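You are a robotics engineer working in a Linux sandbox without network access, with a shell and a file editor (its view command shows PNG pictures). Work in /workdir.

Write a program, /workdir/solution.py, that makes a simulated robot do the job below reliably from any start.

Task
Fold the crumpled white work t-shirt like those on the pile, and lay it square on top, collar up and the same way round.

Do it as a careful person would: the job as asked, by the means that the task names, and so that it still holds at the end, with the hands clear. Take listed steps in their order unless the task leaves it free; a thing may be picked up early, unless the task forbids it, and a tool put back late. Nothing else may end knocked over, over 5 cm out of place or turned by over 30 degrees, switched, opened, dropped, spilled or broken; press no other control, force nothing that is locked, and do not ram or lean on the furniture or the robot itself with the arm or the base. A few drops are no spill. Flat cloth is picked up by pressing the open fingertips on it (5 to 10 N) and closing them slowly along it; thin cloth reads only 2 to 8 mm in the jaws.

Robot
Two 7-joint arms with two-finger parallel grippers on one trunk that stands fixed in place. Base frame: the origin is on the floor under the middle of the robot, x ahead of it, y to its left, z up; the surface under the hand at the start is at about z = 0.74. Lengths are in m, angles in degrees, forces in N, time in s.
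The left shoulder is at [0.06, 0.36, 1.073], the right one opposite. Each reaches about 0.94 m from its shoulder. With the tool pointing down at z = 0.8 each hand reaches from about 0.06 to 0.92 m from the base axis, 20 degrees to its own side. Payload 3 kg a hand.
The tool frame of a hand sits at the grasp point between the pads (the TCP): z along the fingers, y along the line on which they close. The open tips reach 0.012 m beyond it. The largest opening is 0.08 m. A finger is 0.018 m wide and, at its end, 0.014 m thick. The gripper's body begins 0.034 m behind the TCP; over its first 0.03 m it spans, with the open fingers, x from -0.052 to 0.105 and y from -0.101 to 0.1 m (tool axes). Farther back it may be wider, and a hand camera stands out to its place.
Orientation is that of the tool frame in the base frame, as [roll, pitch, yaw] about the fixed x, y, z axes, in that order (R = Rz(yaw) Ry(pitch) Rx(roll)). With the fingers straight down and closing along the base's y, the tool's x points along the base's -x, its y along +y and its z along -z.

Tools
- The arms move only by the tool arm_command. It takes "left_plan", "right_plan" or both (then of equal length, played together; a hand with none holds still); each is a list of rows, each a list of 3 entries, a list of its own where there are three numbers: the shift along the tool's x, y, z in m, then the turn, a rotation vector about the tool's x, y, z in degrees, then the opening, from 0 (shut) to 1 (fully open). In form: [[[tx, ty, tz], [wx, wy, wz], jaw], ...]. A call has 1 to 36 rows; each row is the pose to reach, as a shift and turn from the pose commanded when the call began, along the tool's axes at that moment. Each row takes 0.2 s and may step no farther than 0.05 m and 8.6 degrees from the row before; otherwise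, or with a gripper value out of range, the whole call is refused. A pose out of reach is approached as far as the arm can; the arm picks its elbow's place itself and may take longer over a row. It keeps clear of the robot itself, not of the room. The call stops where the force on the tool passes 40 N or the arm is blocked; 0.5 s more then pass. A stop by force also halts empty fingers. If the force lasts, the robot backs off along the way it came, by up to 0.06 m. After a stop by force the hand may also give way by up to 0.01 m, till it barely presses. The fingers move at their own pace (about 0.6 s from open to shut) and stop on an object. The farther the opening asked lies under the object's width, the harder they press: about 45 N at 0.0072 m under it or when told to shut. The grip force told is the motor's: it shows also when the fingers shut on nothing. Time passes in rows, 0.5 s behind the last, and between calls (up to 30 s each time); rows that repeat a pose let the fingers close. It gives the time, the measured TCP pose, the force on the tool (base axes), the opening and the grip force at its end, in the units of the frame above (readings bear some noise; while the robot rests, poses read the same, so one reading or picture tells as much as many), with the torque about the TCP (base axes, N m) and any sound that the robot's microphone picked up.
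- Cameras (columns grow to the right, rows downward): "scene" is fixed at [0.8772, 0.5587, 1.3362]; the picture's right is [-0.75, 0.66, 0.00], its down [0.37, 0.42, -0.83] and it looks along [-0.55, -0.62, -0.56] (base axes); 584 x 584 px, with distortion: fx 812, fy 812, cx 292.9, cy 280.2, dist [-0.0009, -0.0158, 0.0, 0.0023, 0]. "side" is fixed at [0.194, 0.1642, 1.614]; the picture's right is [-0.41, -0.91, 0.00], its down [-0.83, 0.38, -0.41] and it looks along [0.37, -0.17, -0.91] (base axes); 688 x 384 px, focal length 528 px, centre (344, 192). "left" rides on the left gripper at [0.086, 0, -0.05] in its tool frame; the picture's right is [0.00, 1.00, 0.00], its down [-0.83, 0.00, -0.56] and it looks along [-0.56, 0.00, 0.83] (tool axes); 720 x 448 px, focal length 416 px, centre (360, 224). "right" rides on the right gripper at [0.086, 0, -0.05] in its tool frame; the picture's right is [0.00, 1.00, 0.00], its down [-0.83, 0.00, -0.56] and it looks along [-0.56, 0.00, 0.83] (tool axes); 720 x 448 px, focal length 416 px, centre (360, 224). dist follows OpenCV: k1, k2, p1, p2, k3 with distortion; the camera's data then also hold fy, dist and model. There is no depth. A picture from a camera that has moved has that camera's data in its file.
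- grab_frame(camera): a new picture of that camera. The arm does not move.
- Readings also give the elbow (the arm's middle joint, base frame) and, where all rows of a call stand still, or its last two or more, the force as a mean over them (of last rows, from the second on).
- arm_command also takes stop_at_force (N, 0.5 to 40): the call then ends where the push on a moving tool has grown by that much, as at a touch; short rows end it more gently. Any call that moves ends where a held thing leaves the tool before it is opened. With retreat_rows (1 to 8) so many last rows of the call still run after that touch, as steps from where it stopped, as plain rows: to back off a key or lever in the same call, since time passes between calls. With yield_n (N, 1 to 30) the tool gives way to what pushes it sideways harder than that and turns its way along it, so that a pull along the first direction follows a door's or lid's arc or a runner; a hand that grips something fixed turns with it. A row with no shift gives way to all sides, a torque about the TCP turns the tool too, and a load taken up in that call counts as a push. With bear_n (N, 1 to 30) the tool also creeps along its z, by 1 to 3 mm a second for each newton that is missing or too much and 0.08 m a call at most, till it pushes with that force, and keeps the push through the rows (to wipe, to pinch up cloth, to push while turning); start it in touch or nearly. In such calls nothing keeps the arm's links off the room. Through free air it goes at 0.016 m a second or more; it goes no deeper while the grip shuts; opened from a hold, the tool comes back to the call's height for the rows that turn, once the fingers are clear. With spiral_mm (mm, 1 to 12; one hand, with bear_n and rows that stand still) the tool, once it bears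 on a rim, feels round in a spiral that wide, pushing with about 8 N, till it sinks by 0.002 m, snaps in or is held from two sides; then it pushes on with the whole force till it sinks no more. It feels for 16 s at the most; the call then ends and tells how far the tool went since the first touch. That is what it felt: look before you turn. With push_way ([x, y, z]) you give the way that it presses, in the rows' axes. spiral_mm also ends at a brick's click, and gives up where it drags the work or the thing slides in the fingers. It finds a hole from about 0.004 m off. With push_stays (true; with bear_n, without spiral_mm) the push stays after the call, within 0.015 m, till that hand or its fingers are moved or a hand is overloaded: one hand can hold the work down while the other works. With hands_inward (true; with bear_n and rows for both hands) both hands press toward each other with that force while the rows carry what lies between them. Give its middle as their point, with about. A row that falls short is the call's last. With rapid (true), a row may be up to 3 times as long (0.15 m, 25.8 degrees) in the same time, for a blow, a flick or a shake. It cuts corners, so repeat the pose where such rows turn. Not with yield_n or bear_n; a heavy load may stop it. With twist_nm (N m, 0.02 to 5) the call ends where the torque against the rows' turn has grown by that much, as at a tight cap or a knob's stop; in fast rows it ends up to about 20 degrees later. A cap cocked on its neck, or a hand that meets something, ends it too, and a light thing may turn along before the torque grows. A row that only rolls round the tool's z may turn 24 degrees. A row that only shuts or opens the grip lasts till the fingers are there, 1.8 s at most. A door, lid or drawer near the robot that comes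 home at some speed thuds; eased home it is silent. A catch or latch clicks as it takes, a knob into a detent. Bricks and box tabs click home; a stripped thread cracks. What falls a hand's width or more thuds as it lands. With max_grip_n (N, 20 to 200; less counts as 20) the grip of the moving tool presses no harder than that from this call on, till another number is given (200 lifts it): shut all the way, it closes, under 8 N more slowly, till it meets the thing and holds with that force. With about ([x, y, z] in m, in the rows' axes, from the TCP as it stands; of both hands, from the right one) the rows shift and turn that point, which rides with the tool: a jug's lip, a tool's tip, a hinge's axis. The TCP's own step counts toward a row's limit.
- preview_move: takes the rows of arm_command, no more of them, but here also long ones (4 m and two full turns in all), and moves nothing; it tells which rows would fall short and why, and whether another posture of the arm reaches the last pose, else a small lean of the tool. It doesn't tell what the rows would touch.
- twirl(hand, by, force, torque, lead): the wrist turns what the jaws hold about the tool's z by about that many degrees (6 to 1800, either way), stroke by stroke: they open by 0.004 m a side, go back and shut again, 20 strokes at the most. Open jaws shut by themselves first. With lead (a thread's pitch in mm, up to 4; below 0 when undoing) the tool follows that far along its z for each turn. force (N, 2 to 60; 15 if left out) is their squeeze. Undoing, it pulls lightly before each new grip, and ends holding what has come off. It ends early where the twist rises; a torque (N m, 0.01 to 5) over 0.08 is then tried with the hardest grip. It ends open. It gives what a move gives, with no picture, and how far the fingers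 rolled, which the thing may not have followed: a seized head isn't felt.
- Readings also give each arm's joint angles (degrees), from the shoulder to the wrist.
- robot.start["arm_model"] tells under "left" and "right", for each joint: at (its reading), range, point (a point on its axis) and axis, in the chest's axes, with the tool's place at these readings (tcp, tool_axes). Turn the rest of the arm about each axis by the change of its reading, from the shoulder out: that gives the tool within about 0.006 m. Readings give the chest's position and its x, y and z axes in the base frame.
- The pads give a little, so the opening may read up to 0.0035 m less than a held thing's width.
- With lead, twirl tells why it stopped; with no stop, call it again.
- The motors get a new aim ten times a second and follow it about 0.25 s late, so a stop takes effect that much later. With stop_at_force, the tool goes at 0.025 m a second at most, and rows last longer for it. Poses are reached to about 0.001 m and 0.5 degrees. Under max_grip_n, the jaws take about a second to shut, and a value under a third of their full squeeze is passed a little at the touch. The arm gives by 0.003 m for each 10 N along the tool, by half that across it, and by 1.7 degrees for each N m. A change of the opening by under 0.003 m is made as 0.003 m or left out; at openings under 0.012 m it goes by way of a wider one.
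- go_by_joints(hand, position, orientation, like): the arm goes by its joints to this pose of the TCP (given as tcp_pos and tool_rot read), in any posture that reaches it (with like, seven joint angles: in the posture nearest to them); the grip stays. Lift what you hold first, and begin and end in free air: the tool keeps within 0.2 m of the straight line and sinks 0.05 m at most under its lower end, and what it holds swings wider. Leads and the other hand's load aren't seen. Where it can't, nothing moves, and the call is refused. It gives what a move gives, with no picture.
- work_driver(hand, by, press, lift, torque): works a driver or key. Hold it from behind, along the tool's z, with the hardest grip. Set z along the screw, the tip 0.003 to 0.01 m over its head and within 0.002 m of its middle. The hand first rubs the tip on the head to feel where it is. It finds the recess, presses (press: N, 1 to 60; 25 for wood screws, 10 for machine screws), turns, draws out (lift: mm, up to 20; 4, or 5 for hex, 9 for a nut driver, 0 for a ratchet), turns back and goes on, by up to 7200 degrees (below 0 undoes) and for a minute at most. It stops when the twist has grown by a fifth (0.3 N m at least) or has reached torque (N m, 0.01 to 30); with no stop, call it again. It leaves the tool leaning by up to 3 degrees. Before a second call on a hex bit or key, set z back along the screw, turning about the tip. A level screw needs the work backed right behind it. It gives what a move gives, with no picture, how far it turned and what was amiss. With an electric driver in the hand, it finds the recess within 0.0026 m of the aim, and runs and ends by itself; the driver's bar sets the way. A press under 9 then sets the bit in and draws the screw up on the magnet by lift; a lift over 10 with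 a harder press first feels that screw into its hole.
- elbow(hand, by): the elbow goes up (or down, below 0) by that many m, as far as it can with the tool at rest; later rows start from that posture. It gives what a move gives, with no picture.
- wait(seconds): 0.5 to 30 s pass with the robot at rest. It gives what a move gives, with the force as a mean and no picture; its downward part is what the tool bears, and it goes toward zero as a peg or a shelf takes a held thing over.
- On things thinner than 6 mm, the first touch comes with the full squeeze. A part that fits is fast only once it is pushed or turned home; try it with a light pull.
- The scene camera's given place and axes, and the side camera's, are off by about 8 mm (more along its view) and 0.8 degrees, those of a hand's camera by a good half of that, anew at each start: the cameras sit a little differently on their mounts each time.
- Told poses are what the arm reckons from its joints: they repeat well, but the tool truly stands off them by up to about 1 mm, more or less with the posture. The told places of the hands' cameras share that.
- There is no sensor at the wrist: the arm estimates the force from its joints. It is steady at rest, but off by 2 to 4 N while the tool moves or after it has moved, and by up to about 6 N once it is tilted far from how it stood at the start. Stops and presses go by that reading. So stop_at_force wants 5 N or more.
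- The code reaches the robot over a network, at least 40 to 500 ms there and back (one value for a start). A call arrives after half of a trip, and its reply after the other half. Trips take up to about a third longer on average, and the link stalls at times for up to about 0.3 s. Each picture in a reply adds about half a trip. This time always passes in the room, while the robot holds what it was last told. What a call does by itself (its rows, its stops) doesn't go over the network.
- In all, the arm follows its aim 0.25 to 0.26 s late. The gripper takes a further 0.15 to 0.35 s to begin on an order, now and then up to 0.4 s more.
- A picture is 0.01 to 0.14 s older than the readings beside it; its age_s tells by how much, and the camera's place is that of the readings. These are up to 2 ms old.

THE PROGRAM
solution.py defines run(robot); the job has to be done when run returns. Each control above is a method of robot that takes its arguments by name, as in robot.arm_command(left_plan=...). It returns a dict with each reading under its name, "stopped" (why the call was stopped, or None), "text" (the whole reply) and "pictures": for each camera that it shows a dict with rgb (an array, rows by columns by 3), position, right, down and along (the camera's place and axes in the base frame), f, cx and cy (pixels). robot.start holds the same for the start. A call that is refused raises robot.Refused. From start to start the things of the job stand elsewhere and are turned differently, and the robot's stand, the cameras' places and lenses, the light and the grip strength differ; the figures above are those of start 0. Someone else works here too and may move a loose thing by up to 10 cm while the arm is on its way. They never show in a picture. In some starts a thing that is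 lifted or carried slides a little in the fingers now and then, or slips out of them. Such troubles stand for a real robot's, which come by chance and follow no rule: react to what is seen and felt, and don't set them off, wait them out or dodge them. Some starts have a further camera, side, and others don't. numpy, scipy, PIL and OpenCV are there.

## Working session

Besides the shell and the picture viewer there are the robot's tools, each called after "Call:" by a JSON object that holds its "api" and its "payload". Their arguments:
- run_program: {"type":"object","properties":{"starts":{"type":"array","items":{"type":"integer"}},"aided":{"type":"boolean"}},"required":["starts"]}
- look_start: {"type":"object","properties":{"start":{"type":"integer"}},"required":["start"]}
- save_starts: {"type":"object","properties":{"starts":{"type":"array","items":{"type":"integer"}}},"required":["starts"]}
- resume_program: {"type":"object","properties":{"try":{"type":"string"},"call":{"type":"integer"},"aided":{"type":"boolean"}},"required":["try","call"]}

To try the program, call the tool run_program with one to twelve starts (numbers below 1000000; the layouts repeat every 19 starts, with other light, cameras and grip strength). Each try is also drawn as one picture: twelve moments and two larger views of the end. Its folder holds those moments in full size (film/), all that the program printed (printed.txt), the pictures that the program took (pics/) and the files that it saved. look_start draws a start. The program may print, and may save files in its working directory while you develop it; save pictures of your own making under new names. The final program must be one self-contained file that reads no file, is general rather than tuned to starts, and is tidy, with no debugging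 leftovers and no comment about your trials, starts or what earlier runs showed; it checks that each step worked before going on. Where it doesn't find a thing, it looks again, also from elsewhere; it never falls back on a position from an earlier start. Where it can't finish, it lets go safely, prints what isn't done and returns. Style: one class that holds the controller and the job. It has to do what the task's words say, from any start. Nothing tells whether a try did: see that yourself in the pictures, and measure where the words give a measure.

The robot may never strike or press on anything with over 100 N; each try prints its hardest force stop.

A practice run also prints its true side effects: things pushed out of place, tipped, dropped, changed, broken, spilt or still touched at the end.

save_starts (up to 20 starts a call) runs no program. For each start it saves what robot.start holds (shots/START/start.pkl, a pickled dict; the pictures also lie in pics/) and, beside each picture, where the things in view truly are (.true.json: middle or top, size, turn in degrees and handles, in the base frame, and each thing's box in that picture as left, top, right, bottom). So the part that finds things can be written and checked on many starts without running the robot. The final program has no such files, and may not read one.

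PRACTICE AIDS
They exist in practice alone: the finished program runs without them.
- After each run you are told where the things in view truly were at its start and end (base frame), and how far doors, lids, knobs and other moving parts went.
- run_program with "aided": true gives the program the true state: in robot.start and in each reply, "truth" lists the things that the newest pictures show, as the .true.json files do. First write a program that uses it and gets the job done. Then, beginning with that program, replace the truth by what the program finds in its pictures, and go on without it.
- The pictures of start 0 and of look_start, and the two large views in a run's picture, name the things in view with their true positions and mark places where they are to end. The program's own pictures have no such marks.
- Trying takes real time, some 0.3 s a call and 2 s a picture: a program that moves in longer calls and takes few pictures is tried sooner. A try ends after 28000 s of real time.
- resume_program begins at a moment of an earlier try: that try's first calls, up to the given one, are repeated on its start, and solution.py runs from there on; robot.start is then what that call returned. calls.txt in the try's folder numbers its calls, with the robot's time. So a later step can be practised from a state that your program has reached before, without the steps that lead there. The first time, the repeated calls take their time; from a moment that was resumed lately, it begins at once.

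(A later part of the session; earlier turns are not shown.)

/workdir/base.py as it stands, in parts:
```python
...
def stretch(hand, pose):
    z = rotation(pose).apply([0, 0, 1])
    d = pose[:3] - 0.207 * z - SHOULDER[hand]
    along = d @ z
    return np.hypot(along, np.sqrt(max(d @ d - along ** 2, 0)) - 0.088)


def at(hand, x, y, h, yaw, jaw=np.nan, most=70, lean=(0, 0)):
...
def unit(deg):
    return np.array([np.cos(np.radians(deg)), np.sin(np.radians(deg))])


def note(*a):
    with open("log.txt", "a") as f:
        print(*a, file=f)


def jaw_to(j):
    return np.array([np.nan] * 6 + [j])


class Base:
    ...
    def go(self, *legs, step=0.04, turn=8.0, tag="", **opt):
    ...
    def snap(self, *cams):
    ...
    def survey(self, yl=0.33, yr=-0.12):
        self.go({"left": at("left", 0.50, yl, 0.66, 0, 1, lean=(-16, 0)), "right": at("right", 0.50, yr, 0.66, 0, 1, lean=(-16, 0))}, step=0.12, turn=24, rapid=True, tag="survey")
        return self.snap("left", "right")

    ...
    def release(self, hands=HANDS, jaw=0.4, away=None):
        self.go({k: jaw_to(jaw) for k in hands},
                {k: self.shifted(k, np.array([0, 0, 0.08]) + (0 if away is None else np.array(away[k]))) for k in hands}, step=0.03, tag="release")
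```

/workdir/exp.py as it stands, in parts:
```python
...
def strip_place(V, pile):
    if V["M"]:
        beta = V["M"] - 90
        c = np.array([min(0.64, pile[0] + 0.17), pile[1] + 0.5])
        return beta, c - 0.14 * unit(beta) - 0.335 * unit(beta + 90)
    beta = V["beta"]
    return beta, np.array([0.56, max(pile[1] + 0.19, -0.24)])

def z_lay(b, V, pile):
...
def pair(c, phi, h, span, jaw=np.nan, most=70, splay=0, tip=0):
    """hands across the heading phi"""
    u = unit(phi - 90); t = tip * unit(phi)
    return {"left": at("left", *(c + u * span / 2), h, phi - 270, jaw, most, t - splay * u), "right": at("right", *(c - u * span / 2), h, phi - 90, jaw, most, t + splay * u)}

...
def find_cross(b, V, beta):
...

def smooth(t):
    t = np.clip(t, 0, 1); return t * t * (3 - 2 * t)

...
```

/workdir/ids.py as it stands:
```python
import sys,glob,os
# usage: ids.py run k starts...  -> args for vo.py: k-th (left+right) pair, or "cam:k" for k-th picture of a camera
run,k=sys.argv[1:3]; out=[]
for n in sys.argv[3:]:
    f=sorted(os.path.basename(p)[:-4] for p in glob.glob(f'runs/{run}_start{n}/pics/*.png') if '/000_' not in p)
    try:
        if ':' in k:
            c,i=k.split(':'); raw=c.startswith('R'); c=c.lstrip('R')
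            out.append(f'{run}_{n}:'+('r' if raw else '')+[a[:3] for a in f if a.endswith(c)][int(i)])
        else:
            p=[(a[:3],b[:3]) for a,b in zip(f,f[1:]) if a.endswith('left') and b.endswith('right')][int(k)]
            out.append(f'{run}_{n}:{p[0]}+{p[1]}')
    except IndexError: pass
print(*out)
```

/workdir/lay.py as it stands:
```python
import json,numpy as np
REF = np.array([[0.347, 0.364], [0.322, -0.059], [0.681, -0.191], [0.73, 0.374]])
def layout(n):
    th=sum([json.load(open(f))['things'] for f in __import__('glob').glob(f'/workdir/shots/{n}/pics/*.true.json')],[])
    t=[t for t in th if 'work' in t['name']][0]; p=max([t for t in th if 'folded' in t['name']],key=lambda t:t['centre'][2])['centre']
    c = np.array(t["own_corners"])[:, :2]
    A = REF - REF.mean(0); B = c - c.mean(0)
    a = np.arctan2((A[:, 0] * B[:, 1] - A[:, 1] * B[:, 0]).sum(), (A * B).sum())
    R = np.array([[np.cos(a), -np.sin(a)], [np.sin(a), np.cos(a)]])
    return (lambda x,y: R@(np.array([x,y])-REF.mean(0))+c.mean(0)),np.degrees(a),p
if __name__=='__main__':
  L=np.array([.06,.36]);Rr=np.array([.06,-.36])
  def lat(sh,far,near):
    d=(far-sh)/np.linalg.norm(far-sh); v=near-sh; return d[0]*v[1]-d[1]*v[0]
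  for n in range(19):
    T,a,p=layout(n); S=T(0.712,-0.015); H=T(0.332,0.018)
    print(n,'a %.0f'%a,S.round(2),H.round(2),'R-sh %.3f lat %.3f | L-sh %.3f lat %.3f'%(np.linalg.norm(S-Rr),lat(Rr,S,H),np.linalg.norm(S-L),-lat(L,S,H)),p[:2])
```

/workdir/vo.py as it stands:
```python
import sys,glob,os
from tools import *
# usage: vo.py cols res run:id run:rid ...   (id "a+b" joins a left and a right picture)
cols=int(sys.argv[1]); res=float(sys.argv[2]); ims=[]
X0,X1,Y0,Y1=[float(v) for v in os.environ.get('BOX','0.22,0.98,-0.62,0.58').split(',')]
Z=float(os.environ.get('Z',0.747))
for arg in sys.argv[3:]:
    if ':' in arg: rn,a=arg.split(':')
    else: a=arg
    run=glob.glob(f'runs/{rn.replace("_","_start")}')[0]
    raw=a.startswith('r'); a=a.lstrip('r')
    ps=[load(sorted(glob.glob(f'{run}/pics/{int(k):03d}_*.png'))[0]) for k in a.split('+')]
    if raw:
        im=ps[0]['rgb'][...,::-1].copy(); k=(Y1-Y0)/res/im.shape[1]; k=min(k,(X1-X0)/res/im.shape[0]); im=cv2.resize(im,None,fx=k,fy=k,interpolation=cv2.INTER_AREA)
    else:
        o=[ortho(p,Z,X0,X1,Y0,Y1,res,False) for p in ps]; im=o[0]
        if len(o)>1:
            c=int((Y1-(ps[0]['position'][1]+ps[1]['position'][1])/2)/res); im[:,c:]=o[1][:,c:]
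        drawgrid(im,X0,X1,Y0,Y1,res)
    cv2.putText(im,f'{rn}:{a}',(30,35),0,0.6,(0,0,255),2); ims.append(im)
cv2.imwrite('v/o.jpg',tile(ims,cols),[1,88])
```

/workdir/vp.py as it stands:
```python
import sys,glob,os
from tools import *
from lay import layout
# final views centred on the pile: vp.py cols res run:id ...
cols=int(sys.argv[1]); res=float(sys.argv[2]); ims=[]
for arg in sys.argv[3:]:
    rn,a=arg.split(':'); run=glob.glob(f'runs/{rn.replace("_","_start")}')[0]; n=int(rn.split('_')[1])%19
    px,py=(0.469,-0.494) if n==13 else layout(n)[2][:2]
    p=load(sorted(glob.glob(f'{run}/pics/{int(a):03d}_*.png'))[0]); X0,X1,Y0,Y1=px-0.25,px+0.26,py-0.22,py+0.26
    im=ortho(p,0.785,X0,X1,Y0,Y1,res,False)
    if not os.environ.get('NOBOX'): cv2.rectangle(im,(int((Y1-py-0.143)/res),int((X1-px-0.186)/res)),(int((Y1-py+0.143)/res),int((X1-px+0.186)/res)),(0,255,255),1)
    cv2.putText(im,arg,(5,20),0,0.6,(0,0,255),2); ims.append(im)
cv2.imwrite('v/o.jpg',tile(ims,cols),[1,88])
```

View /workdir/v/o.jpg

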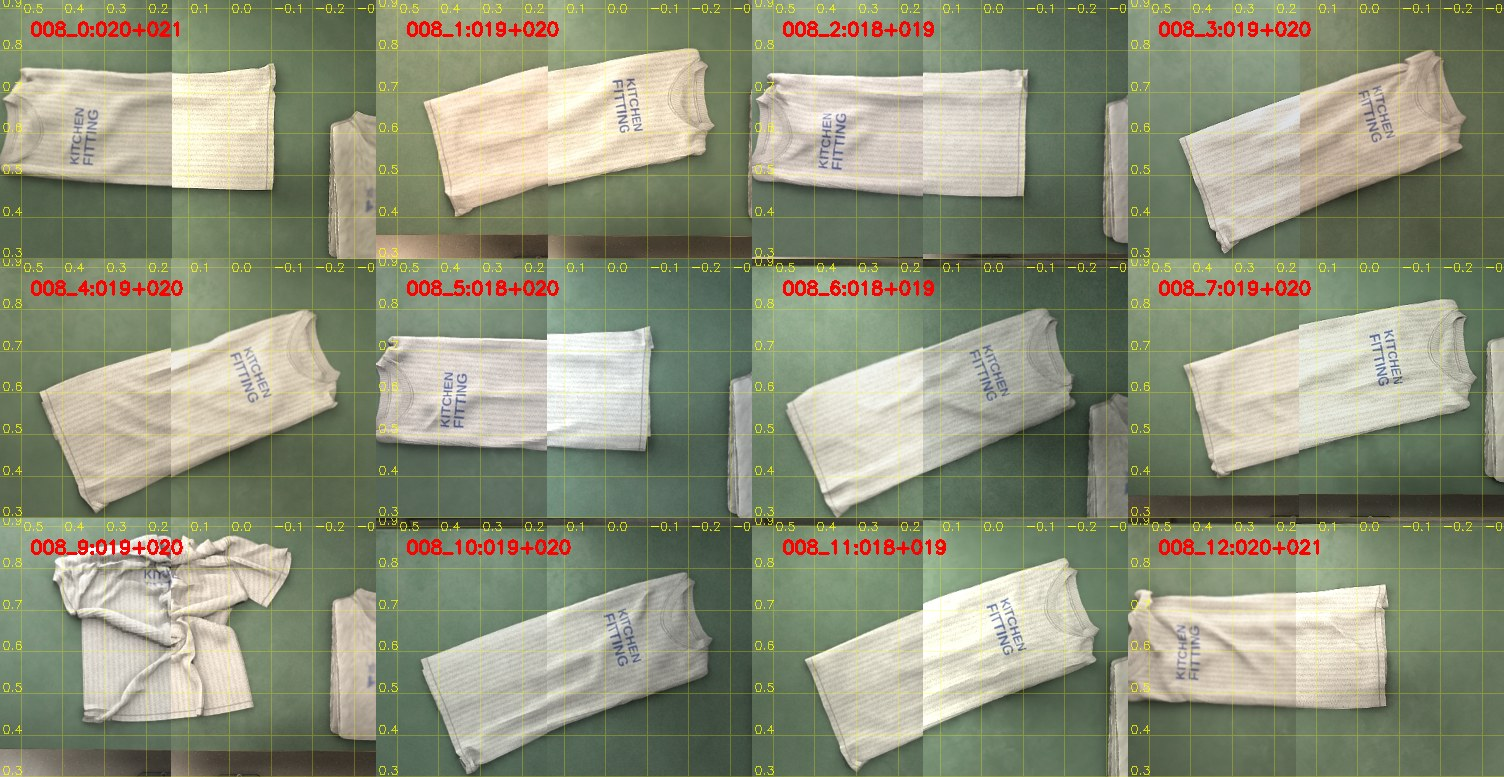

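```bash
cd /workdir && cp exp.py exp009.py && python3 - <<'E'
s=open('exp.py').read()
s=s[:s.index('def smooth(t)')]
s+='''
def deep_pinch(b, poses, V):
    high = {k: p + [0, 0, 0.085, 0, 0, 0, 0] for k, p in poses.items()}
    if not b.go(high, step=0.12, turn=24, rapid=True, tag="over"): return False
    for k in range(V["strokes"]):
        if k: b.go({h: jaw_to(0.3) for h in poses}, {h: np.r_[p[:2], p[2] + 0.015, p[3:6], 0.3] for h, p in poses.items()}, {h: jaw_to(p[6]) for h, p in poses.items()}, tag="reopen")
        b.go(poses, step=0.03, tag="down")
        legs = [{**{h: jaw_to(p[6]) for h, p in poses.items()}, "n": 5}]
        legs += [{h: jaw_to(j * p[6]) for h, p in poses.items()} for j in np.linspace(1, 0, V["shut"] + 1)[1:]] + [{"n": 1}]
        b.go(*legs, bear_n=V["force"], tag="pinch")
    return True

def hang(V, pile, span, s, most):
    """hands for a length s still hanging over the pile"""
    px, py = pile[:2]; sp = V["splay"]
    tip = V["tip"] * (1 - min(1, s / 0.3))
    for k in range(200):
        g = min(k, V["tilt"] * min(1, s / 0.12)); dy = 0.004 * (k - g)
        bb = np.r_[unit(90 + g), 0]; z = np.array([0, 0, 1.0]); sg, cg = np.sin(np.radians(g)), np.cos(np.radians(g))
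        P = np.array([px - 0.186 + 0.012 + min(s, 0.37) * 1.02 - 0.03 * min(1, s / 0.05), py + dy, 0.06 + 0.012 * (1 - min(1, s / 0.03)) + max(0, s - 0.37)])
        out = {}
        for h, e in (("left", 1), ("right", -1)):
            q = P + (min(s, 0.37) * sg + e * span / 2 * cg) * bb + (min(s, 0.37) * cg - e * span / 2 * sg) * z
            out[h] = at(h, *q, 180 + g - (270 if e > 0 else 90), np.nan, most, np.array([-tip, 0]) - (e * sp + g) * bb[:2])
        if stretch("left", out["left"]) < 0.708: break
    note("   hang", round(s, 2), "tilt", round(g), "dy", round(dy, 3))
    return out

def carry(b, V, pile, c, phi, span):
    top = 0.45; sp = V["splay"]; span += 0.003
    b.go(pair(c, phi, 0.08, span, splay=sp), pair(c, phi, top, span, splay=sp), step=0.035, tag="raise")
    b.snap("scene")
    legs = [pair(c + (np.array([0.6, -0.1]) - c) * k / 4, phi + (180 - phi) * k / 4, top, span, splay=sp) for k in range(1, 5)]
    b.go(*legs, hang(V, pile, span, 0.39, 60), {"n": 4}, step=0.035, tag="carry")
    b.snap("scene")
    b.go(*[hang(V, pile, span, s, min(60, 32 + 200 * s)) for s in (0.35, 0.3, 0.25, 0.2, 0.15, 0.1, 0.05, 0)], step=0.03, tag="lay")
    b.release(away={"left": [0.02, 0.04, 0.02], "right": [0.02, 0, 0.02]})

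def pile_look(b, pile):
    b.go({"left": at("left", 0.45, -0.05, 0.3, -90), "right": at("right", 0.45, pile[1] - 0.05, 0.3, 60)}, step=0.1, turn=24, rapid=True, tag="away")
    b.go({"left": at("left", 0.55, 0.25, 0.4, -60), "right": at("right", pile[0] - 0.04, pile[1] + 0.02, 0.55, 0, 1, lean=(-22, 0))}, step=0.1, turn=24, rapid=True, tag="look")
    return b.snap("right")

def slide(b, pile):
    px, py = pile[:2]
    p = lambda y, h: {"right": at("right", px + 0.015, y, h, 90, 1.0, lean=(0, 0))}
    b.go(p(py - 0.175, 0.15), step=0.1, turn=24, rapid=True, tag="side")
    b.go(p(py - 0.175, 0.03), tag="down")
    b.go(p(py - 0.175, 0.02), p(py - 0.10, 0.02), step=0.015, tag="push1")
    b.go(p(py - 0.02, 0.02), step=0.015, tag="push2")
    b.go(p(py - 0.05, 0.02), p(py - 0.05, 0.2), tag="up")
    b.go({"right": at("right", pile[0] - 0.04, pile[1] + 0.1, 0.55, 0, 1, lean=(-22, 0))}, step=0.1, turn=24, rapid=True, tag="look")
    b.snap("right")

D = dict(M=0, beta=12, sy=0.004, hy=0.025, sjaw=0.55, ds=0.03, dh=-0.03, lean=15, low=0.09, inset=0.045, cross=0.365, force=7, jaw=1.0, strokes=1, shut=4,
         splay=12, tip=15, tilt=0, slide=0)
VARIANTS = {0.5774: dict(inset=0.06), 0.437: dict(), 0.5178: dict(inset=0.03, splay=6), 0.4559: dict(force=14, inset=0.06, slide=1), 0.5242: dict(force=14, sy=0.012, ds=0.02),
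            0.4613: dict(force=14, inset=0.03, splay=6, tilt=12), 0.4955: dict(strokes=2, tilt=12, sy=0.012, ds=0.02, slide=1), 0.4827: dict(strokes=2, jaw=0.8, force=10, inset=0.03, splay=6, tilt=12, sy=-0.004, ds=0.04),
            0.5449: dict(force=22, shut=8, tilt=20), 0.5036: dict(force=4, shut=8, tilt=20, inset=0.03, splay=6), 0.6516: dict(force=10, inset=0.075, splay=16, tilt=12, slide=1), 0.6414: dict(force=10, shut=1, inset=0.02, splay=0, tilt=20, sy=0.012, ds=0.01, dh=-0.04)}

def run(robot):
    b = Base(robot)
    V = {**D, **VARIANTS[robot.start["left_tcp_pos"][0]]}
    note(VARIANTS[robot.start["left_tcp_pos"][0]])
    pile = max([t for t in robot.start["truth"] if "folded" in t["name"]], key=lambda t: t["centre"][2])["centre"]
    b.survey(0.25, -0.3)
    beta = z_lay(b, V, pile)
    if beta is None: return
    c, phi, span = find_cross(b, V, beta)
    if not deep_pinch(b, pair(c, phi, 0.024, span, V["jaw"], 25, V["splay"]), V): return
    carry(b, V, pile, c, phi, span)
    pile_look(b, pile)
    if V["slide"]: slide(b, pile)
'''
s=s.replace("return beta, np.array([0.56, max(pile[1] + 0.19, -0.24)])","return beta, np.array([0.55, -0.17])")
open('exp.py','w').write(s)
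E
cat base.py vis.py exp.py > solution.py; cat mockx.py
```

```text
import sys,importlib.util,numpy as np,json,glob,mock
spec=importlib.util.spec_from_file_location('sol','/workdir/solution.py'); m=importlib.util.module_from_spec(spec); spec.loader.exec_module(m)
m.note=lambda *a:None
orig=m.look; rel=m.Base.release; last={}
def release(b,*a,**k):
    last.update({h:b.aim[h][:2].copy() for h in m.HANDS}); print('   release',{h:b.aim[h].round(2).tolist() for h in m.HANDS}); rel(b,*a,**k)
m.Base.release=release
m.blobs=lambda p:([None],None)
def look(b,*a):
    orig(b,*a); L,R=last['left'],last['right']; s=np.linalg.norm(L-R)
    if s>0.45:
        v=(L-R)/s; B=R
        if L[0]>0.65: v=-v; B=L
        u=np.array([v[1],-v[0]]); A,C=np.meshgrid(np.arange(0,.28,.002),np.arange(-.03,.64,.002))
    else:
        u=(L-R)/s; v=np.array([-u[1],u[0]]); B=R; A,C=np.meshgrid(np.arange(-.015,.265,.002),np.arange(-.37,0,.002))
    return B+A.reshape(-1,1)*u+C.reshape(-1,1)*v
m.look=look
for n in sys.argv[1:]:
    print('START',n); r=mock.Mock(int(n)); r.start['truth']=sum([json.load(open(f))['things'] for f in glob.glob(f'shots/{n}/pics/*.true.json')],[]); m.run(r); print(r.st['time'])
```

```bash
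cd /workdir && python3 mockx.py 0 6 16 5 15 2 9 17 12 2>&1 | cut -c1-200 | head -90
```

```text
START 0
   release {'left': [0.42, 0.44, 0.77, -168.0, 14.67, 3.12, 0.0], 'right': [0.55, -0.17, 0.77, 102.0, 14.67, 3.12, 0.0]}
   release {'left': [0.3, -0.31, 0.81, -90.0, -15.0, -12.0, 0.0], 'right': [0.3, -0.47, 0.81, 90.0, -15.0, 12.0, 0.0]}
50.800000000000004
START 6
   release {'left': [0.42, 0.44, 0.77, -168.0, 14.67, 3.12, 0.0], 'right': [0.55, -0.17, 0.77, 102.0, 14.67, 3.12, 0.0]}
   release {'left': [0.24, -0.3, 0.81, -90.0, -15.0, -12.0, 0.0], 'right': [0.24, -0.49, 0.81, 90.0, -20.73, 16.01, 0.0]}
50.800000000000004
START 16
   release {'left': [0.42, 0.44, 0.77, -168.0, 14.67, 3.12, 0.0], 'right': [0.55, -0.17, 0.77, 102.0, 14.67, 3.12, 0.0]}
   release {'left': [0.24, -0.36, 0.81, -90.0, -15.0, -12.0, 0.0], 'right': [0.24, -0.52, 0.81, 90.0, -16.49, 13.33, 0.0]}
61.39999999999999
START 5
   release {'left': [0.42, 0.44, 0.77, -168.0, 14.67, 3.12, 0.0], 'right': [0.55, -0.17, 0.77, 102.0, 14.67, 3.12, 0.0]}
   release {'left': [0.3, -0.33, 0.81, -90.0, -15.0, -6.0, 0.0], 'right': [0.3, -0.55, 0.81, 90.0, -15.0, 6.0, 0.0]}
51.8
START 15
   release {'left': [0.42, 0.44, 0.77, -168.0, 14.67, 3.12, 0.0], 'right': [0.55, -0.17, 0.77, 102.0, 14.67, 3.12, 0.0]}
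   release {'left': [0.3, -0.35, 0.81, -90.0, -15.0, -12.0, 0.0], 'right': [0.3, -0.54, 0.81, 90.0, -15.0, 12.0, 0.0]}
65.99999999999999
START 2
   release {'left': [0.42, 0.44, 0.77, -168.0, 14.67, 3.12, 0.0], 'right': [0.55, -0.17, 0.77, 102.0, 14.67, 3.12, 0.0]}
   release {'left': [0.34, -0.35, 0.81, -90.0, -15.0, -12.0, 0.0], 'right': [0.34, -0.54, 0.81, 90.0, -15.0, 12.0, 0.0]}
52.199999999999996
START 9
   !! short right 2 [0.844 0.052 0.76 ] 0.003 [  28.   91.    1.   27.   -1.   28. -180.]
   !! short right 3 [0.844 0.052 0.76 ] 0.003 [  28.   91.   -0.   27.    0.   28. -180.]
   !! short right 7 [0.844 0.052 0.76 ] 0.003 [  28.   91.   -0.   27.    0.   28. -180.]
   !! short right 8 [0.844 0.052 0.76 ] 0.003 [  28.   91.   -0.   27.    0.   28. -180.]
   !! short right 3 [0.831 0.041 0.884] 0.019 [  31.   94.  -74.    6.   76.   54. -177.]
   !! short right 7 [ 0.779 -0.006  0.979] 0.06 [  30.   83.  -88.    6.   89.   78. -155.]
   !! short right 11 [ 0.726 -0.053  1.075] 0.076 [  28.   73.  -91.    6.   90.   99. -133.]
   !! short right 15 [ 0.674 -0.099  1.171] 0.072 [  27.   62.  -92.    6.   90.  117. -111.]
   !! short right 19 [ 0.622 -0.146  1.266] 0.052 [ 25.  53. -95.   6.  90. 132. -90.]
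   !! short right 20 [ 0.609 -0.158  1.29 ] 0.045 [ 25.  50. -96.   6.  90. 135. -85.]
   !! short right 3 [ 0.609 -0.158  1.29 ] 0.044 [ 25.  50. -96.   6.  90. 135. -85.]
   !! short right 3 [ 0.658 -0.147  1.29 ] 0.013 [ 24.  53. -95.   6.  90. 129. -85.]
   !! short right 6 [ 0.56  -0.168  1.29 ] 0.075 [ 26.  48. -96.   6.  90. 140. -85.]
   !! short right 3 [ 0.56  -0.168  1.29 ] 0.075 [ 26.  48. -96.   6.  90. 140. -85.]
   !! short right 3 [ 0.65  -0.149  1.216] 0.069 [ 24.  57. -95.   6.  90. 125. -85.]
   !! short right 7 [ 0.74  -0.13   1.142] 0.048 [ 23.  66. -93.   6.  90. 109. -86.]
   !! short right 11 [ 0.831 -0.11   1.068] 0.014 [ 22.  76. -92.   6.  91.  90. -86.]
   !! short right 15 [ 0.821 -0.112  0.997] 0.037 [ 22.  81. -91.   6.  90.  86. -86.]
   !! short right 19 [ 0.755 -0.126  0.902] 0.097 [ 23.  88. -92.   6.  90.  87. -85.]
   !! short right 23 [ 0.687 -0.141  0.817] 0.151 [ 24.  95. -92.   6.  90.  87. -84.]
   !! short right 27 [ 0.599 -0.16   0.779] 0.22 [ 25.  98. -92.   6.  90.  91. -82.]
   !! short right 29 [ 0.55  -0.17   0.768] 0.259 [ 26.  99. -79.   6.  76.  94. -81.]
   release {'left': [0.42, 0.44, 0.77, -168.0, 14.67, 3.12, 0.0], 'right': [0.55, -0.17, 0.77, 102.0, 14.67, 3.12, 0.0]}
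   !! short right 3 [ 0.55  -0.17   0.848] 0.264 [ 26.  90. -94.   6.  90. 105. -82.]
   !! short right 3 [ 0.51  -0.13   1.093] 0.195 [ 30.  64. -93.   6.  90. 136. -33.]
   !! short right 7 [ 0.47  -0.09   1.339] 0.048 [ 34.  43. -85.   6.  90. 151.  23.]
   !! short right 8 [ 0.46 -0.08  1.4 ] 0.004 [ 34.  39. -81.   6.  91. 153.  40.]
   !! short right 3 [0.485 0.042 1.124] 0.111 [ 46.  64. -89.   6.  90. 131.  35.]
   !! short right 7 [0.51  0.164 0.849] 0.1 [ 54.  91. -94.   6.  90.  96.  36.]
   !! short right 2 [0.51  0.164 0.764] 0.094 [ 54.  99. -94.   6.  90.  87.  37.]
   !! short right 3 [0.51  0.164 0.764] 0.094 [ 54.  99. -93.   6.  90.  87.  37.]
   !! short right 7 [0.51  0.164 0.764] 0.094 [ 54.  99. -94.   6.  90.  87.  37.]
   !! short right 11 [0.51  0.164 0.764] 0.094 [ 54.  99. -94.   6.  90.  87.  37.]
   !! short right 13 [0.51  0.164 0.764] 0.094 [ 54.  99. -93.   6.  90.  87.  37.]
   !! short right 3 [0.508 0.164 0.887] 0.101 [ 54.  88. -95.   6.  90.  99.  36.]
   !! short right 7 [0.508 0.164 1.022] 0.084 [ 54.  76. -96.   6.  90. 110.  35.]
   !! short right 11 [0.508 0.164 1.156] 0.047 [ 55.  65. -97.   6.  90. 116.  34.]
   !! short right 12 [0.508 0.164 1.19 ] 0.035 [ 55.  62. -98.   6.  90. 118.  34.]
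   !! short right 3 [0.518 0.057 1.19 ] 0.087 [ 47.  59. -96.   6.  90. 125.   8.]
   !! short right 7 [ 0.548 -0.073  1.19 ] 0.121 [ 34.  57. -92.   6.  90. 132. -30.]
   !! short right 11 [ 0.589 -0.185  1.19 ] 0.119 [ 20.  56. -89.   6.  90. 134. -67.]
   !! short right 15 [ 0.649 -0.3    1.192] 0.088 [  8.  58. -89.   6.  90. 131. -88.]
   !! short right 19 [ 0.715 -0.419  1.195] 0.039 [  -2.   60.  -91.    6.   90.  125. -101.]
   !! short right 23 [ 0.748 -0.478  1.197] 0.009 [  -6.   62.  -91.    6.   90.  120. -106.]
   !! short right 25 [ 0.748 -0.478  1.197] 0.009 [  -6.   62.  -91.    6.   90.  120. -106.]
   !! short right 3 [ 0.689 -0.502  1.117] 0.074 [ -11.   66.  -87.    6.   90.  124. -105.]
   !! short right 7 [ 0.62  -0.504  1.05 ] 0.136 [ -13.   70.  -88.    6.   90.  129. -107.]
   !! short right 11 [ 0.552 -0.504  0.983] 0.192 [ -14.   76.  -89.    6.   90.  133. -110.]
   !! short right 15 [ 0.484 -0.504  0.917] 0.244 [ -16.   83.  -90.    6.   90.  134. -113.]
   !! short right 19 [ 0.416 -0.504  0.85 ] 0.289 [ -19.   92.  -92.    6.   90.  134. -116.]
   !! short right 21 [ 0.395 -0.504  0.812] 0.296 [ -19.   97.  -92.    6.   90.  132. -116.]
   release {'left': [0.4, -0.28, 0.81, -90.0, -15.0, -6.0, 0.0], 'right': [0.4, -0.5, 0.81, 90.0, -15.0, 6.0, 0.0]}
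   !! short right 3 [ 0.41  -0.504  0.887] 0.287 [ -19.   88.  -93.    6.   90.  139. -116.]
   !! short right 4 [ 0.415 -0.504  0.912] 0.282 [ -18.   85.  -93.    6.   90.  142. -116.]
   !! short right 2 [ 0.45  -0.444  1.04 ] 0.288 [ -8.  66. -95.   6.  90. 144. -76.]
   !! short right 3 [ 0.529 -0.374  1.29 ] 0.058 [   4.   48. -100.    6.   90.  160.   -8.]
52.8
START 17
   release {'left': [0.42, 0.44, 0.77, -168.0, 14.67, 3.12, 0.0], 'right': [0.55, -0.17, 0.77, 102.0, 14.67, 3.12, 0.0]}
   release {'left': [0.3, -0.43, 0.81, -90.0, -15.0, -16.0, 0.0], 'right': [0.3, -0.56, 0.81, 90.0, -15.0, 16.0, 0.0]}
62.0
START 12
   release {'left': [0.42, 0.44, 0.77, -168.0, 14.67, 3.12, 0.0], 'right': [0.55, -0.17, 0.77, 102.0, 14.67, 3.12, 0.0]}
   release {'left': [0.24, -0.42, 0.81, -90.0, -15.0, -9.0, 0.0], 'right': [0.24, -0.66, 0.81, 90.0, -15.0, 0.0, 0.0]}
52.0
```

Call:
{"api": "run_program", "payload": {"starts": [0,6,11,16,18,5,15,10,2,9,17,12], "aided": true}}

```text
start 0: the program ran to its end; ended at 85 s after 27 calls; force stops 0; side effects: none; picture: runs/011_start0/film.png
truly, at the start (base frame, m): white work t-shirt middle [0.578, 0.126, 0.752], its own corners (two of the hem, then the upper outer ends) [[0.347, 0.364, 0.742], [0.322, -0.059, 0.742], [0.681, -0.191, 0.757], [0.73, 0.374, 0.741]], the middle of its top edge [0.73, 0.104, 0.745], 55% lying open; folded white t-shirt middle [0.469, -0.394, 0.769], turned -89.0 degrees; folded white t-shirt middle [0.486, -0.389, 0.749], turned -91.0 degrees
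truly, at the end (base frame, m): white work t-shirt middle [0.419, -0.407, 0.789], its own corners (two of the hem, then the upper outer ends) [[0.513, -0.366, 0.787], [0.485, -0.583, 0.747], [0.517, -0.467, 0.783], [0.533, -0.343, 0.79]], the middle of its top edge [0.631, -0.41, 0.782], 36% lying open

start 6: the program ran to its end; ended at 67 s after 27 calls; force stops 0; side effects: none; picture: runs/011_start6/film.png
truly, at the start (base frame, m): white work t-shirt middle [0.545, 0.146, 0.752], its own corners (two of the hem, then the upper outer ends) [[0.339, 0.406, 0.742], [0.271, -0.013, 0.742], [0.615, -0.18, 0.757], [0.721, 0.377, 0.741]], the middle of its top edge [0.694, 0.109, 0.745], 55% lying open; folded white t-shirt middle [0.419, -0.394, 0.769], turned -89.0 degrees; folded white t-shirt middle [0.436, -0.389, 0.749], turned -91.0 degrees
truly, at the end (base frame, m): white work t-shirt middle [0.363, -0.4, 0.791], its own corners (two of the hem, then the upper outer ends) [[0.473, -0.356, 0.785], [0.453, -0.521, 0.782], [0.443, -0.447, 0.787], [0.464, -0.338, 0.787]], the middle of its top edge [0.57, -0.41, 0.781], 33% lying open

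start 11: the program ran to its end; ended at 79 s after 27 calls; force stops 0; side effects: none; picture: runs/011_start11/film.png
truly, at the start (base frame, m): white work t-shirt middle [0.535, 0.09, 0.752], its own corners (two of the hem, then the upper outer ends) [[0.256, 0.272, 0.742], [0.325, -0.147, 0.742], [0.704, -0.197, 0.757], [0.628, 0.365, 0.741]], the middle of its top edge [0.688, 0.103, 0.746], 55% lying open; folded white t-shirt middle [0.419, -0.444, 0.769], turned -89.0 degrees; folded white t-shirt middle [0.436, -0.439, 0.749], turned -91.0 degrees
truly, at the end (base frame, m): white work t-shirt middle [0.372, -0.449, 0.791], its own corners (two of the hem, then the upper outer ends) [[0.47, -0.377, 0.784], [0.48, -0.574, 0.79], [0.453, -0.451, 0.786], [0.48, -0.422, 0.784]], the middle of its top edge [0.572, -0.461, 0.781], 32% lying open

start 16: the program ran to its end; ended at 90 s after 34 calls; force stops 0; side effects: none; picture: runs/011_start16/film.png
truly, at the start (base frame, m): white work t-shirt middle [0.532, 0.087, 0.752], its own corners (two of the hem, then the upper outer ends) [[0.263, 0.282, 0.742], [0.311, -0.14, 0.742], [0.687, -0.207, 0.757], [0.638, 0.357, 0.741]], the middle of its top edge [0.685, 0.092, 0.745], 55% lying open; folded white t-shirt middle [0.419, -0.444, 0.769], turned -89.0 degrees
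truly, at the end (base frame, m): white work t-shirt middle [0.353, -0.319, 0.79], its own corners (two of the hem, then the upper outer ends) [[0.455, -0.296, 0.787], [0.486, -0.447, 0.756], [0.433, -0.335, 0.807], [0.465, -0.3, 0.791]], the middle of its top edge [0.538, -0.338, 0.781], 31% lying open

start 18: the program ran to its end; ended at 79 s after 27 calls; force stops 0; side effects: none; picture: runs/011_start18/film.png
truly, at the start (base frame, m): white work t-shirt middle [0.508, 0.079, 0.752], its own corners (two of the hem, then the upper outer ends) [[0.273, 0.315, 0.742], [0.252, -0.109, 0.742], [0.612, -0.238, 0.757], [0.657, 0.327, 0.741]], the middle of its top edge [0.66, 0.058, 0.746], 55% lying open; folded white t-shirt middle [0.419, -0.444, 0.769], turned -89.0 degrees; folded white t-shirt middle [0.436, -0.439, 0.749], turned -91.0 degrees
truly, at the end (base frame, m): white work t-shirt middle [0.373, -0.435, 0.791], its own corners (two of the hem, then the upper outer ends) [[0.496, -0.382, 0.781], [0.498, -0.588, 0.781], [0.437, -0.444, 0.792], [0.482, -0.442, 0.783]], the middle of its top edge [0.558, -0.438, 0.781], 31% lying open

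start 5: the program ran to its end; ended at 68 s after 27 calls; force stops 0; side effects: none; picture: runs/011_start5/film.png
truly, at the start (base frame, m): white work t-shirt middle [0.554, 0.088, 0.752], its own corners (two of the hem, then the upper outer ends) [[0.28, 0.275, 0.742], [0.34, -0.145, 0.742], [0.718, -0.202, 0.757], [0.653, 0.361, 0.741]], the middle of its top edge [0.707, 0.097, 0.745], 55% lying open; folded white t-shirt middle [0.469, -0.444, 0.769], turned -89.0 degrees; folded white t-shirt middle [0.486, -0.439, 0.749], turned -91.0 degrees
truly, at the end (base frame, m): white work t-shirt middle [0.418, -0.456, 0.789], its own corners (two of the hem, then the upper outer ends) [[0.516, -0.379, 0.783], [0.483, -0.642, 0.745], [0.513, -0.519, 0.78], [0.536, -0.411, 0.78]], the middle of its top edge [0.633, -0.457, 0.781], 36% lying open

start 15: the program ran to its end; ended at 105 s after 37 calls; force stops 0; side effects: shirt pile was pushed out of place; picture: runs/011_start15/film.png
truly, at the start (base frame, m): white work t-shirt middle [0.571, 0.104, 0.752], its own corners (two of the hem, then the upper outer ends) [[0.292, 0.285, 0.742], [0.361, -0.133, 0.742], [0.741, -0.182, 0.757], [0.663, 0.379, 0.741]], the middle of its top edge [0.724, 0.116, 0.746], 55% lying open; folded white t-shirt middle [0.469, -0.444, 0.769], turned -89.0 degrees; folded white t-shirt middle [0.486, -0.439, 0.749], turned -91.0 degrees
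truly, at the end (base frame, m): white work t-shirt middle [0.384, -0.302, 0.787], its own corners (two of the hem, then the upper outer ends) [[0.5, -0.252, 0.783], [0.492, -0.431, 0.782], [0.481, -0.303, 0.807], [0.489, -0.323, 0.782]], the middle of its top edge [0.572, -0.301, 0.781], 30% lying open

start 10: the program ran to its end; ended at 92 s after 30 calls; force stops 0; side effects: none; picture: runs/011_start10/film.png
truly, at the start (base frame, m): white work t-shirt middle [0.537, 0.046, 0.752], its own corners (two of the hem, then the upper outer ends) [[0.305, 0.285, 0.742], [0.28, -0.139, 0.742], [0.639, -0.27, 0.757], [0.688, 0.294, 0.741]], the middle of its top edge [0.689, 0.025, 0.745], 55% lying open; folded white t-shirt middle [0.419, -0.494, 0.769], turned -89.0 degrees; folded white t-shirt middle [0.436, -0.489, 0.749], turned -91.0 degrees
truly, at the end (base frame, m): white work t-shirt middle [0.356, -0.494, 0.789], its own corners (two of the hem, then the upper outer ends) [[0.488, -0.408, 0.781], [0.464, -0.651, 0.742], [0.45, -0.524, 0.788], [0.443, -0.483, 0.788]], the middle of its top edge [0.54, -0.498, 0.781], 31% lying open

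start 2: the program ran to its end; ended at 82 s after 27 calls; force stops 0; side effects: none; picture: runs/011_start2/film.png
truly, at the start (base frame, m): white work t-shirt middle [0.604, 0.107, 0.752], its own corners (two of the hem, then the upper outer ends) [[0.34, 0.309, 0.742], [0.377, -0.114, 0.742], [0.75, -0.192, 0.757], [0.718, 0.373, 0.741]], the middle of its top edge [0.758, 0.107, 0.745], 55% lying open; folded white t-shirt middle [0.519, -0.444, 0.769], turned -89.0 degrees; folded white t-shirt middle [0.536, -0.439, 0.749], turned -91.0 degrees
truly, at the end (base frame, m): white work t-shirt middle [0.465, -0.449, 0.789], its own corners (two of the hem, then the upper outer ends) [[0.581, -0.414, 0.787], [0.56, -0.591, 0.742], [0.535, -0.493, 0.784], [0.59, -0.42, 0.783]], the middle of its top edge [0.66, -0.471, 0.781], 33% lying open

start 9: the program ran to its end; ended at 7 s after 5 calls; force stops 0; side effects: work shirt is still touched; picture: runs/011_start9/film.png
truly, at the start (base frame, m): white work t-shirt middle [0.695, 0.155, 0.752], its own corners (two of the hem, then the upper outer ends) [[0.432, 0.358, 0.742], [0.467, -0.065, 0.742], [0.841, -0.145, 0.757], [0.81, 0.421, 0.741]], the middle of its top edge [0.849, 0.154, 0.745], 55% lying open; folded white t-shirt middle [0.569, -0.394, 0.769], turned -89.0 degrees; folded white t-shirt middle [0.586, -0.389, 0.749], turned -91.0 degrees
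truly, at the end (base frame, m): white work t-shirt middle [0.695, 0.155, 0.751], its own corners (two of the hem, then the upper outer ends) [[0.432, 0.358, 0.742], [0.467, -0.065, 0.742], [0.841, -0.145, 0.757], [0.81, 0.421, 0.741]], the middle of its top edge [0.849, 0.154, 0.746], 55% lying open; folded white t-shirt middle [0.586, -0.389, 0.749], turned -91.0 degrees; folded white t-shirt middle [0.569, -0.394, 0.769], turned -89.0 degrees

start 17: the program ran to its end; ended at 95 s after 34 calls; force stops 0; side effects: shirt pile was pushed out of place; picture: runs/011_start17/film.png
truly, at the start (base frame, m): white work t-shirt middle [0.567, 0.066, 0.752], its own corners (two of the hem, then the upper outer ends) [[0.336, 0.305, 0.742], [0.309, -0.119, 0.742], [0.668, -0.251, 0.757], [0.719, 0.313, 0.741]], the middle of its top edge [0.718, 0.043, 0.746], 55% lying open; folded white t-shirt middle [0.469, -0.494, 0.769], turned -89.0 degrees; folded white t-shirt middle [0.486, -0.489, 0.749], turned -91.0 degrees
truly, at the end (base frame, m): white work t-shirt middle [0.419, -0.371, 0.793], its own corners (two of the hem, then the upper outer ends) [[0.52, -0.326, 0.781], [0.562, -0.457, 0.789], [0.496, -0.344, 0.802], [0.524, -0.367, 0.785]], the middle of its top edge [0.588, -0.39, 0.789], 27% lying open

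start 12: the program ran to its end; ended at 72 s after 27 calls; force stops 0; side effects: none; picture: runs/011_start12/film.png
truly, at the start (base frame, m): white work t-shirt middle [0.514, 0.0, 0.752], its own corners (two of the hem, then the upper outer ends) [[0.236, 0.183, 0.742], [0.303, -0.236, 0.742], [0.682, -0.288, 0.757], [0.609, 0.274, 0.741]], the middle of its top edge [0.667, 0.011, 0.745], 55% lying open; folded white t-shirt middle [0.419, -0.544, 0.769], turned -89.0 degrees; folded white t-shirt middle [0.436, -0.539, 0.749], turned -91.0 degrees
truly, at the end (base frame, m): white work t-shirt middle [0.377, -0.552, 0.793], its own corners (two of the hem, then the upper outer ends) [[0.479, -0.487, 0.781], [0.457, -0.672, 0.788], [0.462, -0.594, 0.785], [0.505, -0.498, 0.78]], the middle of its top edge [0.59, -0.581, 0.781], 34% lying open
```

```bash
cd /workdir; S="0 6 11 16 18 5 15 10 2 17 12"; for s in $S; do echo "$s: $(head -1 runs/011_start$s/log.txt) $(grep "pinch\|raise\|carry" runs/011_start$s/log.txt | grep -o "w=[0-9.]*" | tr '\n' ' ')"; grep "strip\|SHORT\|push" runs/011_start$s/log.txt | cut -c1-200; done; python3 vp.py 6 0.0019 $(python3 ids.py 011 right:2 $S); tail -4 runs/011_start9/log.txt | cut -c1-700
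```

```text
0: {'inset': 0.06} w=0.0035 w=0.0062 w=0.0069 w=0.0047 w=0.0066 w=0.0046 w=0.0062 w=0.0046 
strip 13.4 len 0.660 0.06:0.007+0.290 0.14:0.001+0.304 0.22:0.002+0.309 0.30:0.000+0.314 0.38:0.005+0.304 0.46:0.006+0.297 0.54:0.007+0.290 0.62:0.015+0.272
6: {} w=0.0058 w=0.0041 w=0.0092 w=0.0075 w=0.0092 w=0.0071 w=0.0082 w=0.0071 
strip 13.3 len 0.670 0.06:0.001+0.286 0.14:0.001+0.292 0.22:0.001+0.297 0.30:0.001+0.302 0.38:0.002+0.298 0.46:0.003+0.291 0.54:0.003+0.286 0.62:0.006+0.275
11: {'inset': 0.03, 'splay': 6} w=0.0063 w=0.0067 w=0.0065 w=0.008 w=0.0065 w=0.0075 w=0.0063 w=0.0073 
   SHORT left [0.477, 0.464, 1.305] [0.481, 0.442, 1.304, -168.0, 0.0, 0.0, 0.0] [18.3, -23.2, -22.0, 106.3, -8.5, 95.0, -171.0]
strip 13.0 len 0.669 0.06:0.002+0.247 0.14:0.006+0.256 0.22:0.010+0.258 0.30:0.012+0.262 0.38:0.011+0.265 0.46:0.012+0.269 0.54:0.011+0.273 0.62:0.011+0.271
   SHORT left [0.711, 0.178, 0.849] [0.714, 0.172, 0.854, -167.02, -5.847, -1.348, 1.0] [-23.4, 54.9, 50.3, 88.7, -41.3, 62.5, -130.2]
16: {'force': 14, 'inset': 0.06, 'slide': 1} w=0.0034 w=0.0063 w=0.0079 w=0.007 w=0.0077 w=0.0068 w=0.0076 w=0.0067 
strip 11.6 len 0.686 0.06:0.008+0.278 0.14:0.000+0.294 0.22:0.004+0.296 0.30:0.012+0.294 0.38:0.020+0.285 0.46:0.015+0.288 0.54:0.010+0.286 0.62:0.008+0.278
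   SHORT right [0.533, 0.151, 1.19] [0.532, 0.15, 1.181, 11.64, 11.753, 2.421, 0.0] [39.5, 19.4, 11.9, 79.3, -12.0, 72.7, 41.5]
[83.3 real 1090] push1  | l [0.5504, 0.2479, 1.1403] F=[-0.7, 1.0, 2.2] w=0.0324 g=0.1 q=[-23, -12, 33, 120, 7, 71, -53] | r [0.434, -0.5443, 0.7601] F=[-1.4, -1.9, 2.7] w=0.0799 g=0.0 q=[-14, 22, -8,
[85.3 real 1126] push2  | l [0.5503, 0.2481, 1.1403] F=[-1.3, 1.9, 1.6] w=0.0324 g=0.0 q=[-23, -12, 33, 120, 7, 71, -53] | r [0.4338, -0.4639, 0.76] F=[-1.0, -3.1, 3.0] w=0.0799 g=0.1 q=[-2, 20, -7, 1
18: {'force': 14, 'sy': 0.012, 'ds': 0.02} w=0.0055 w=0.0068 w=0.0068 w=0.007 w=0.0066 w=0.0068 w=0.0064 w=0.0066 
strip 10.9 len 0.686 0.06:0.023+0.251 0.14:0.020+0.263 0.22:0.021+0.267 0.30:0.021+0.269 0.38:0.020+0.277 0.46:0.020+0.279 0.54:0.017+0.282 0.62:0.015+0.283
   SHORT left [0.688, 0.193, 1.19] [0.686, 0.193, 1.181, -169.089, -11.783, -2.271, 0.0] [-16.7, 34.2, 48.1, 62.2, -17.6, 102.8, -143.5]
   SHORT right [0.502, 0.157, 1.19] [0.501, 0.155, 1.182, 10.911, 11.783, 2.271, 0.0] [42.2, 16.1, 11.0, 83.8, -11.5, 71.7, 44.6]
5: {'force': 14, 'inset': 0.03, 'splay': 6, 'tilt': 12} w=0.0035 w=0.0041 w=0.005 w=0.007 w=0.0049 w=0.0068 w=0.0046 w=0.0066 
strip 12.9 len 0.670 0.06:0.006+0.290 0.14:0.001+0.286 0.22:0.002+0.293 0.30:0.002+0.297 0.38:0.003+0.291 0.46:0.004+0.284 0.54:0.003+0.276 0.62:0.008+0.260
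   SHORT left [0.733, 0.192, 0.764] [0.733, 0.19, 0.754, -167.132, -5.849, -1.336, 0.0] [-20.5, 67.2, 46.3, 80.6, -48.5, 59.1, -130.6]
   SHORT right [0.505, 0.14, 0.764] [0.508, 0.142, 0.757, 12.868, 5.849, 1.336, 0.0] [36.0, 48.0, 13.1, 98.7, -25.6, 31.3, 53.1]
   SHORT left [0.734, 0.192, 1.19] [0.732, 0.194, 1.181, -167.132, -4.879, -1.578, 0.0] [-16.8, 44.3, 59.5, 52.7, -33.8, 102.3, -139.3]
   SHORT right [0.505, 0.139, 1.19] [0.504, 0.137, 1.181, 12.868, 5.849, 1.336, 0.0] [31.3, 17.8, 22.0, 81.1, -10.8, 78.0, 41.1]
15: {'strokes': 2, 'tilt': 12, 'sy': 0.012, 'ds': 0.02, 'slide': 1} w=0.006 w=0.0075 w=0.0078 w=0.0078 w=0.0075 w=0.0075 w=0.0075 w=0.0072 w=0.0075 w=0.0072 
strip 12.7 len 0.677 0.06:0.017+0.248 0.14:0.013+0.259 0.22:0.017+0.266 0.30:0.017+0.274 0.38:0.019+0.276 0.46:0.017+0.284 0.54:0.014+0.288 0.62:0.014+0.288
[98.2 real 1181] push1  | l [0.5502, 0.2495, 1.1402] F=[-0.9, 0.9, -2.8] w=0.0324 g=0.1 q=[-17, -12, 27, 120, 6, 71, -52] | r [0.484, -0.5445, 0.7592] F=[-0.6, -4.5, 0.5] w=0.0801 g=0.0 q=[-16, 26, -6
[100.3 real 1202] push2  | l [0.5502, 0.2495, 1.1402] F=[-0.4, 1.5, -2.0] w=0.0324 g=0.0 q=[-17, -12, 27, 120, 6, 71, -52] | r [0.4844, -0.4631, 0.76] F=[-0.8, -3.1, -0.5] w=0.0801 g=0.0 q=[-5, 24, -6
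10: {'strokes': 2, 'jaw': 0.8, 'force': 10, 'inset': 0.03, 'splay': 6, 'tilt': 12, 'sy': -0.004, 'ds': 0.04} w=0.0065 w=0.0067 w=0.0076 w=0.0083 w=0.0088 w=0.0072 w=0.0083 w=0.007 w=0.0083 w=0.007 
strip 11.1 len 0.679 0.06:0.000+0.275 0.14:0.006+0.274 0.22:0.010+0.278 0.30:0.014+0.283 0.38:0.016+0.284 0.46:0.013+0.289 0.54:0.008+0.295 0.62:0.007+0.292
   SHORT right [0.494, 0.15, 0.765] [0.497, 0.152, 0.757, 11.086, 5.888, 1.154, 0.0] [38.5, 47.7, 11.8, 98.8, -24.1, 31.1, 55.6]
2: {'force': 22, 'shut': 8, 'tilt': 20} w=0.0065 w=0.006 w=0.0088 w=0.0083 w=0.008 w=0.008 w=0.0077 w=0.0075 
strip 12.2 len 0.687 0.06:0.006+0.281 0.14:0.001+0.292 0.22:0.005+0.293 0.30:0.011+0.291 0.38:0.011+0.290 0.46:0.012+0.284 0.54:0.013+0.282 0.62:0.006+0.279
   SHORT right [0.51, 0.154, 0.764] [0.516, 0.157, 0.758, 12.195, 11.729, 2.535, 0.0] [40.9, 48.6, 8.1, 97.9, -30.0, 26.2, 59.8]
   SHORT left [0.709, 0.196, 1.19] [0.704, 0.198, 1.176, -167.805, -10.76, -2.78, 0.0] [-15.7, 37.6, 48.6, 58.1, -20.2, 103.1, -142.8]
   SHORT right [0.509, 0.153, 1.19] [0.507, 0.149, 1.176, 12.195, 11.729, 2.535, 0.0] [35.6, 16.3, 17.9, 85.0, -13.6, 70.8, 43.8]
17: {'force': 10, 'inset': 0.075, 'splay': 16, 'tilt': 12, 'slide': 1} w=0.0048 w=0.0066 w=0.0067 w=0.0043 w=0.0066 w=0.0042 w=0.0064 w=0.004 
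strip 14.4 len 0.695 0.06:0.000+0.253 0.14:0.005+0.260 0.22:0.014+0.256 0.30:0.020+0.257 0.38:0.021+0.260 0.46:0.021+0.263 0.54:0.025+0.258 0.62:0.022+0.262
   SHORT right [0.563, 0.153, 0.765] [0.568, 0.153, 0.757, 14.354, 15.501, 3.966, 0.0] [42.7, 52.0, 2.9, 91.9, -26.0, 24.1, 52.6]
[88.8 real 1086] push1  | l [0.5491, 0.2481, 1.1396] F=[0.9, 1.4, 3.1] w=0.0323 g=0.0 q=[-19, -12, 29, 120, 6, 71, -52] | r [0.4834, -0.5943, 0.7596] F=[1.6, 0.5, 0.8] w=0.0798 g=0.0 q=[-25, 27, -3, 1
[90.9 real 1114] push2  | l [0.5492, 0.2481, 1.1395] F=[0.9, 0.7, 2.9] w=0.0323 g=0.1 q=[-19, -12, 29, 120, 6, 71, -52] | r [0.4847, -0.5139, 0.7599] F=[-0.4, -2.2, 2.2] w=0.0798 g=0.0 q=[-17, 24, -2,
12: {'force': 10, 'shut': 1, 'inset': 0.02, 'splay': 0, 'tilt': 20, 'sy': 0.012, 'ds': 0.01, 'dh': -0.04} w=0.0036 w=0.0052 w=0.0044 w=0.0082 w=0.0044 w=0.0075 w=0.0044 w=0.0073 
   SHORT left [0.477, 0.464, 1.305] [0.478, 0.455, 1.305, -168.0, 0.0, 0.0, 0.0] [15.5, -22.7, -21.5, 105.7, -7.6, 95.5, -173.4]
strip 12.0 len 0.658 0.06:0.000+0.258 0.14:0.002+0.259 0.22:0.009+0.261 0.30:0.016+0.261 0.38:0.023+0.260 0.46:0.025+0.258 0.54:0.014+0.268 0.62:0.008+0.265
   SHORT left [0.715, 0.209, 0.763] [0.716, 0.209, 0.755, -167.96, 0.0, 0.0, 0.0] [-22.3, 59.7, 41.3, 92.4, -50.6, 47.6, -127.4]
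[5.8 real 7] over  | l [0.4675, 0.0204, 0.8428] F=[1.5, -0.1, -0.7] w=0.0442 g=0.1 q=[22, 20, 17, 131, -12, 30, -34] | r [0.8439, 0.0524, 0.8458] F=[3.5, -0.6, -1.8] w=0.0442 g=0.1 q=[18, 73, 18, 48, -27, 27, -169]
   SHORT right [0.844, 0.052, 0.76] [0.844, 0.053, 0.782, 207.74, 30.092, 15.826, 0.55] [20.9, 85.7, 17.8, 34.5, -25.7, 27.8, -171.6]
[7.3 real 15] down  | l [0.4673, 0.0194, 0.7582] F=[1.3, -0.9, -0.1] w=0.0442 g=0.0 q=[26, 32, 12, 128, -18, 21, -29] | r [0.8435, 0.0526, 0.7815] F=[1.5, -0.3, -2.7] w=0.0442 g=0.1 q=[21, 86, 18, 34, -26, 28, -172]
   TEXT time: 7.3 left_tcp_pos: [0.4673, 0.0194, 0.7582] left_tool_rot: [-180.0, 0.1, 98.1] left_wrist_force: [1.3, -0.9, -0.1] left_moment: [-0.05, 0.0, -0.01] left_grip_width: 0.0442 left_grasp_force: 0.0 left_joint angles: [25.7, 32.5, 11.9, 128.2, -18.1, 20.8, -29.1] left_elbow: [0.267, 0.2418, 1.2959] right_tcp_pos: [0.8435, 0.0526, 0.7815] right_tool_rot: [179.9, -34.1, 27.9] right_wrist_force: [1.5, -0.3, -2.7] right_moment: [0.13, 0.02, 0.08] right_grip_width: 0.0442 right_grasp_force: 0.1 right_joint angles: [20.9, 85.7, 17.8, 34.5, -25.7, 27.8, -171.6] right_elbow: [0.3511, -0.222, 1.019] ri
```

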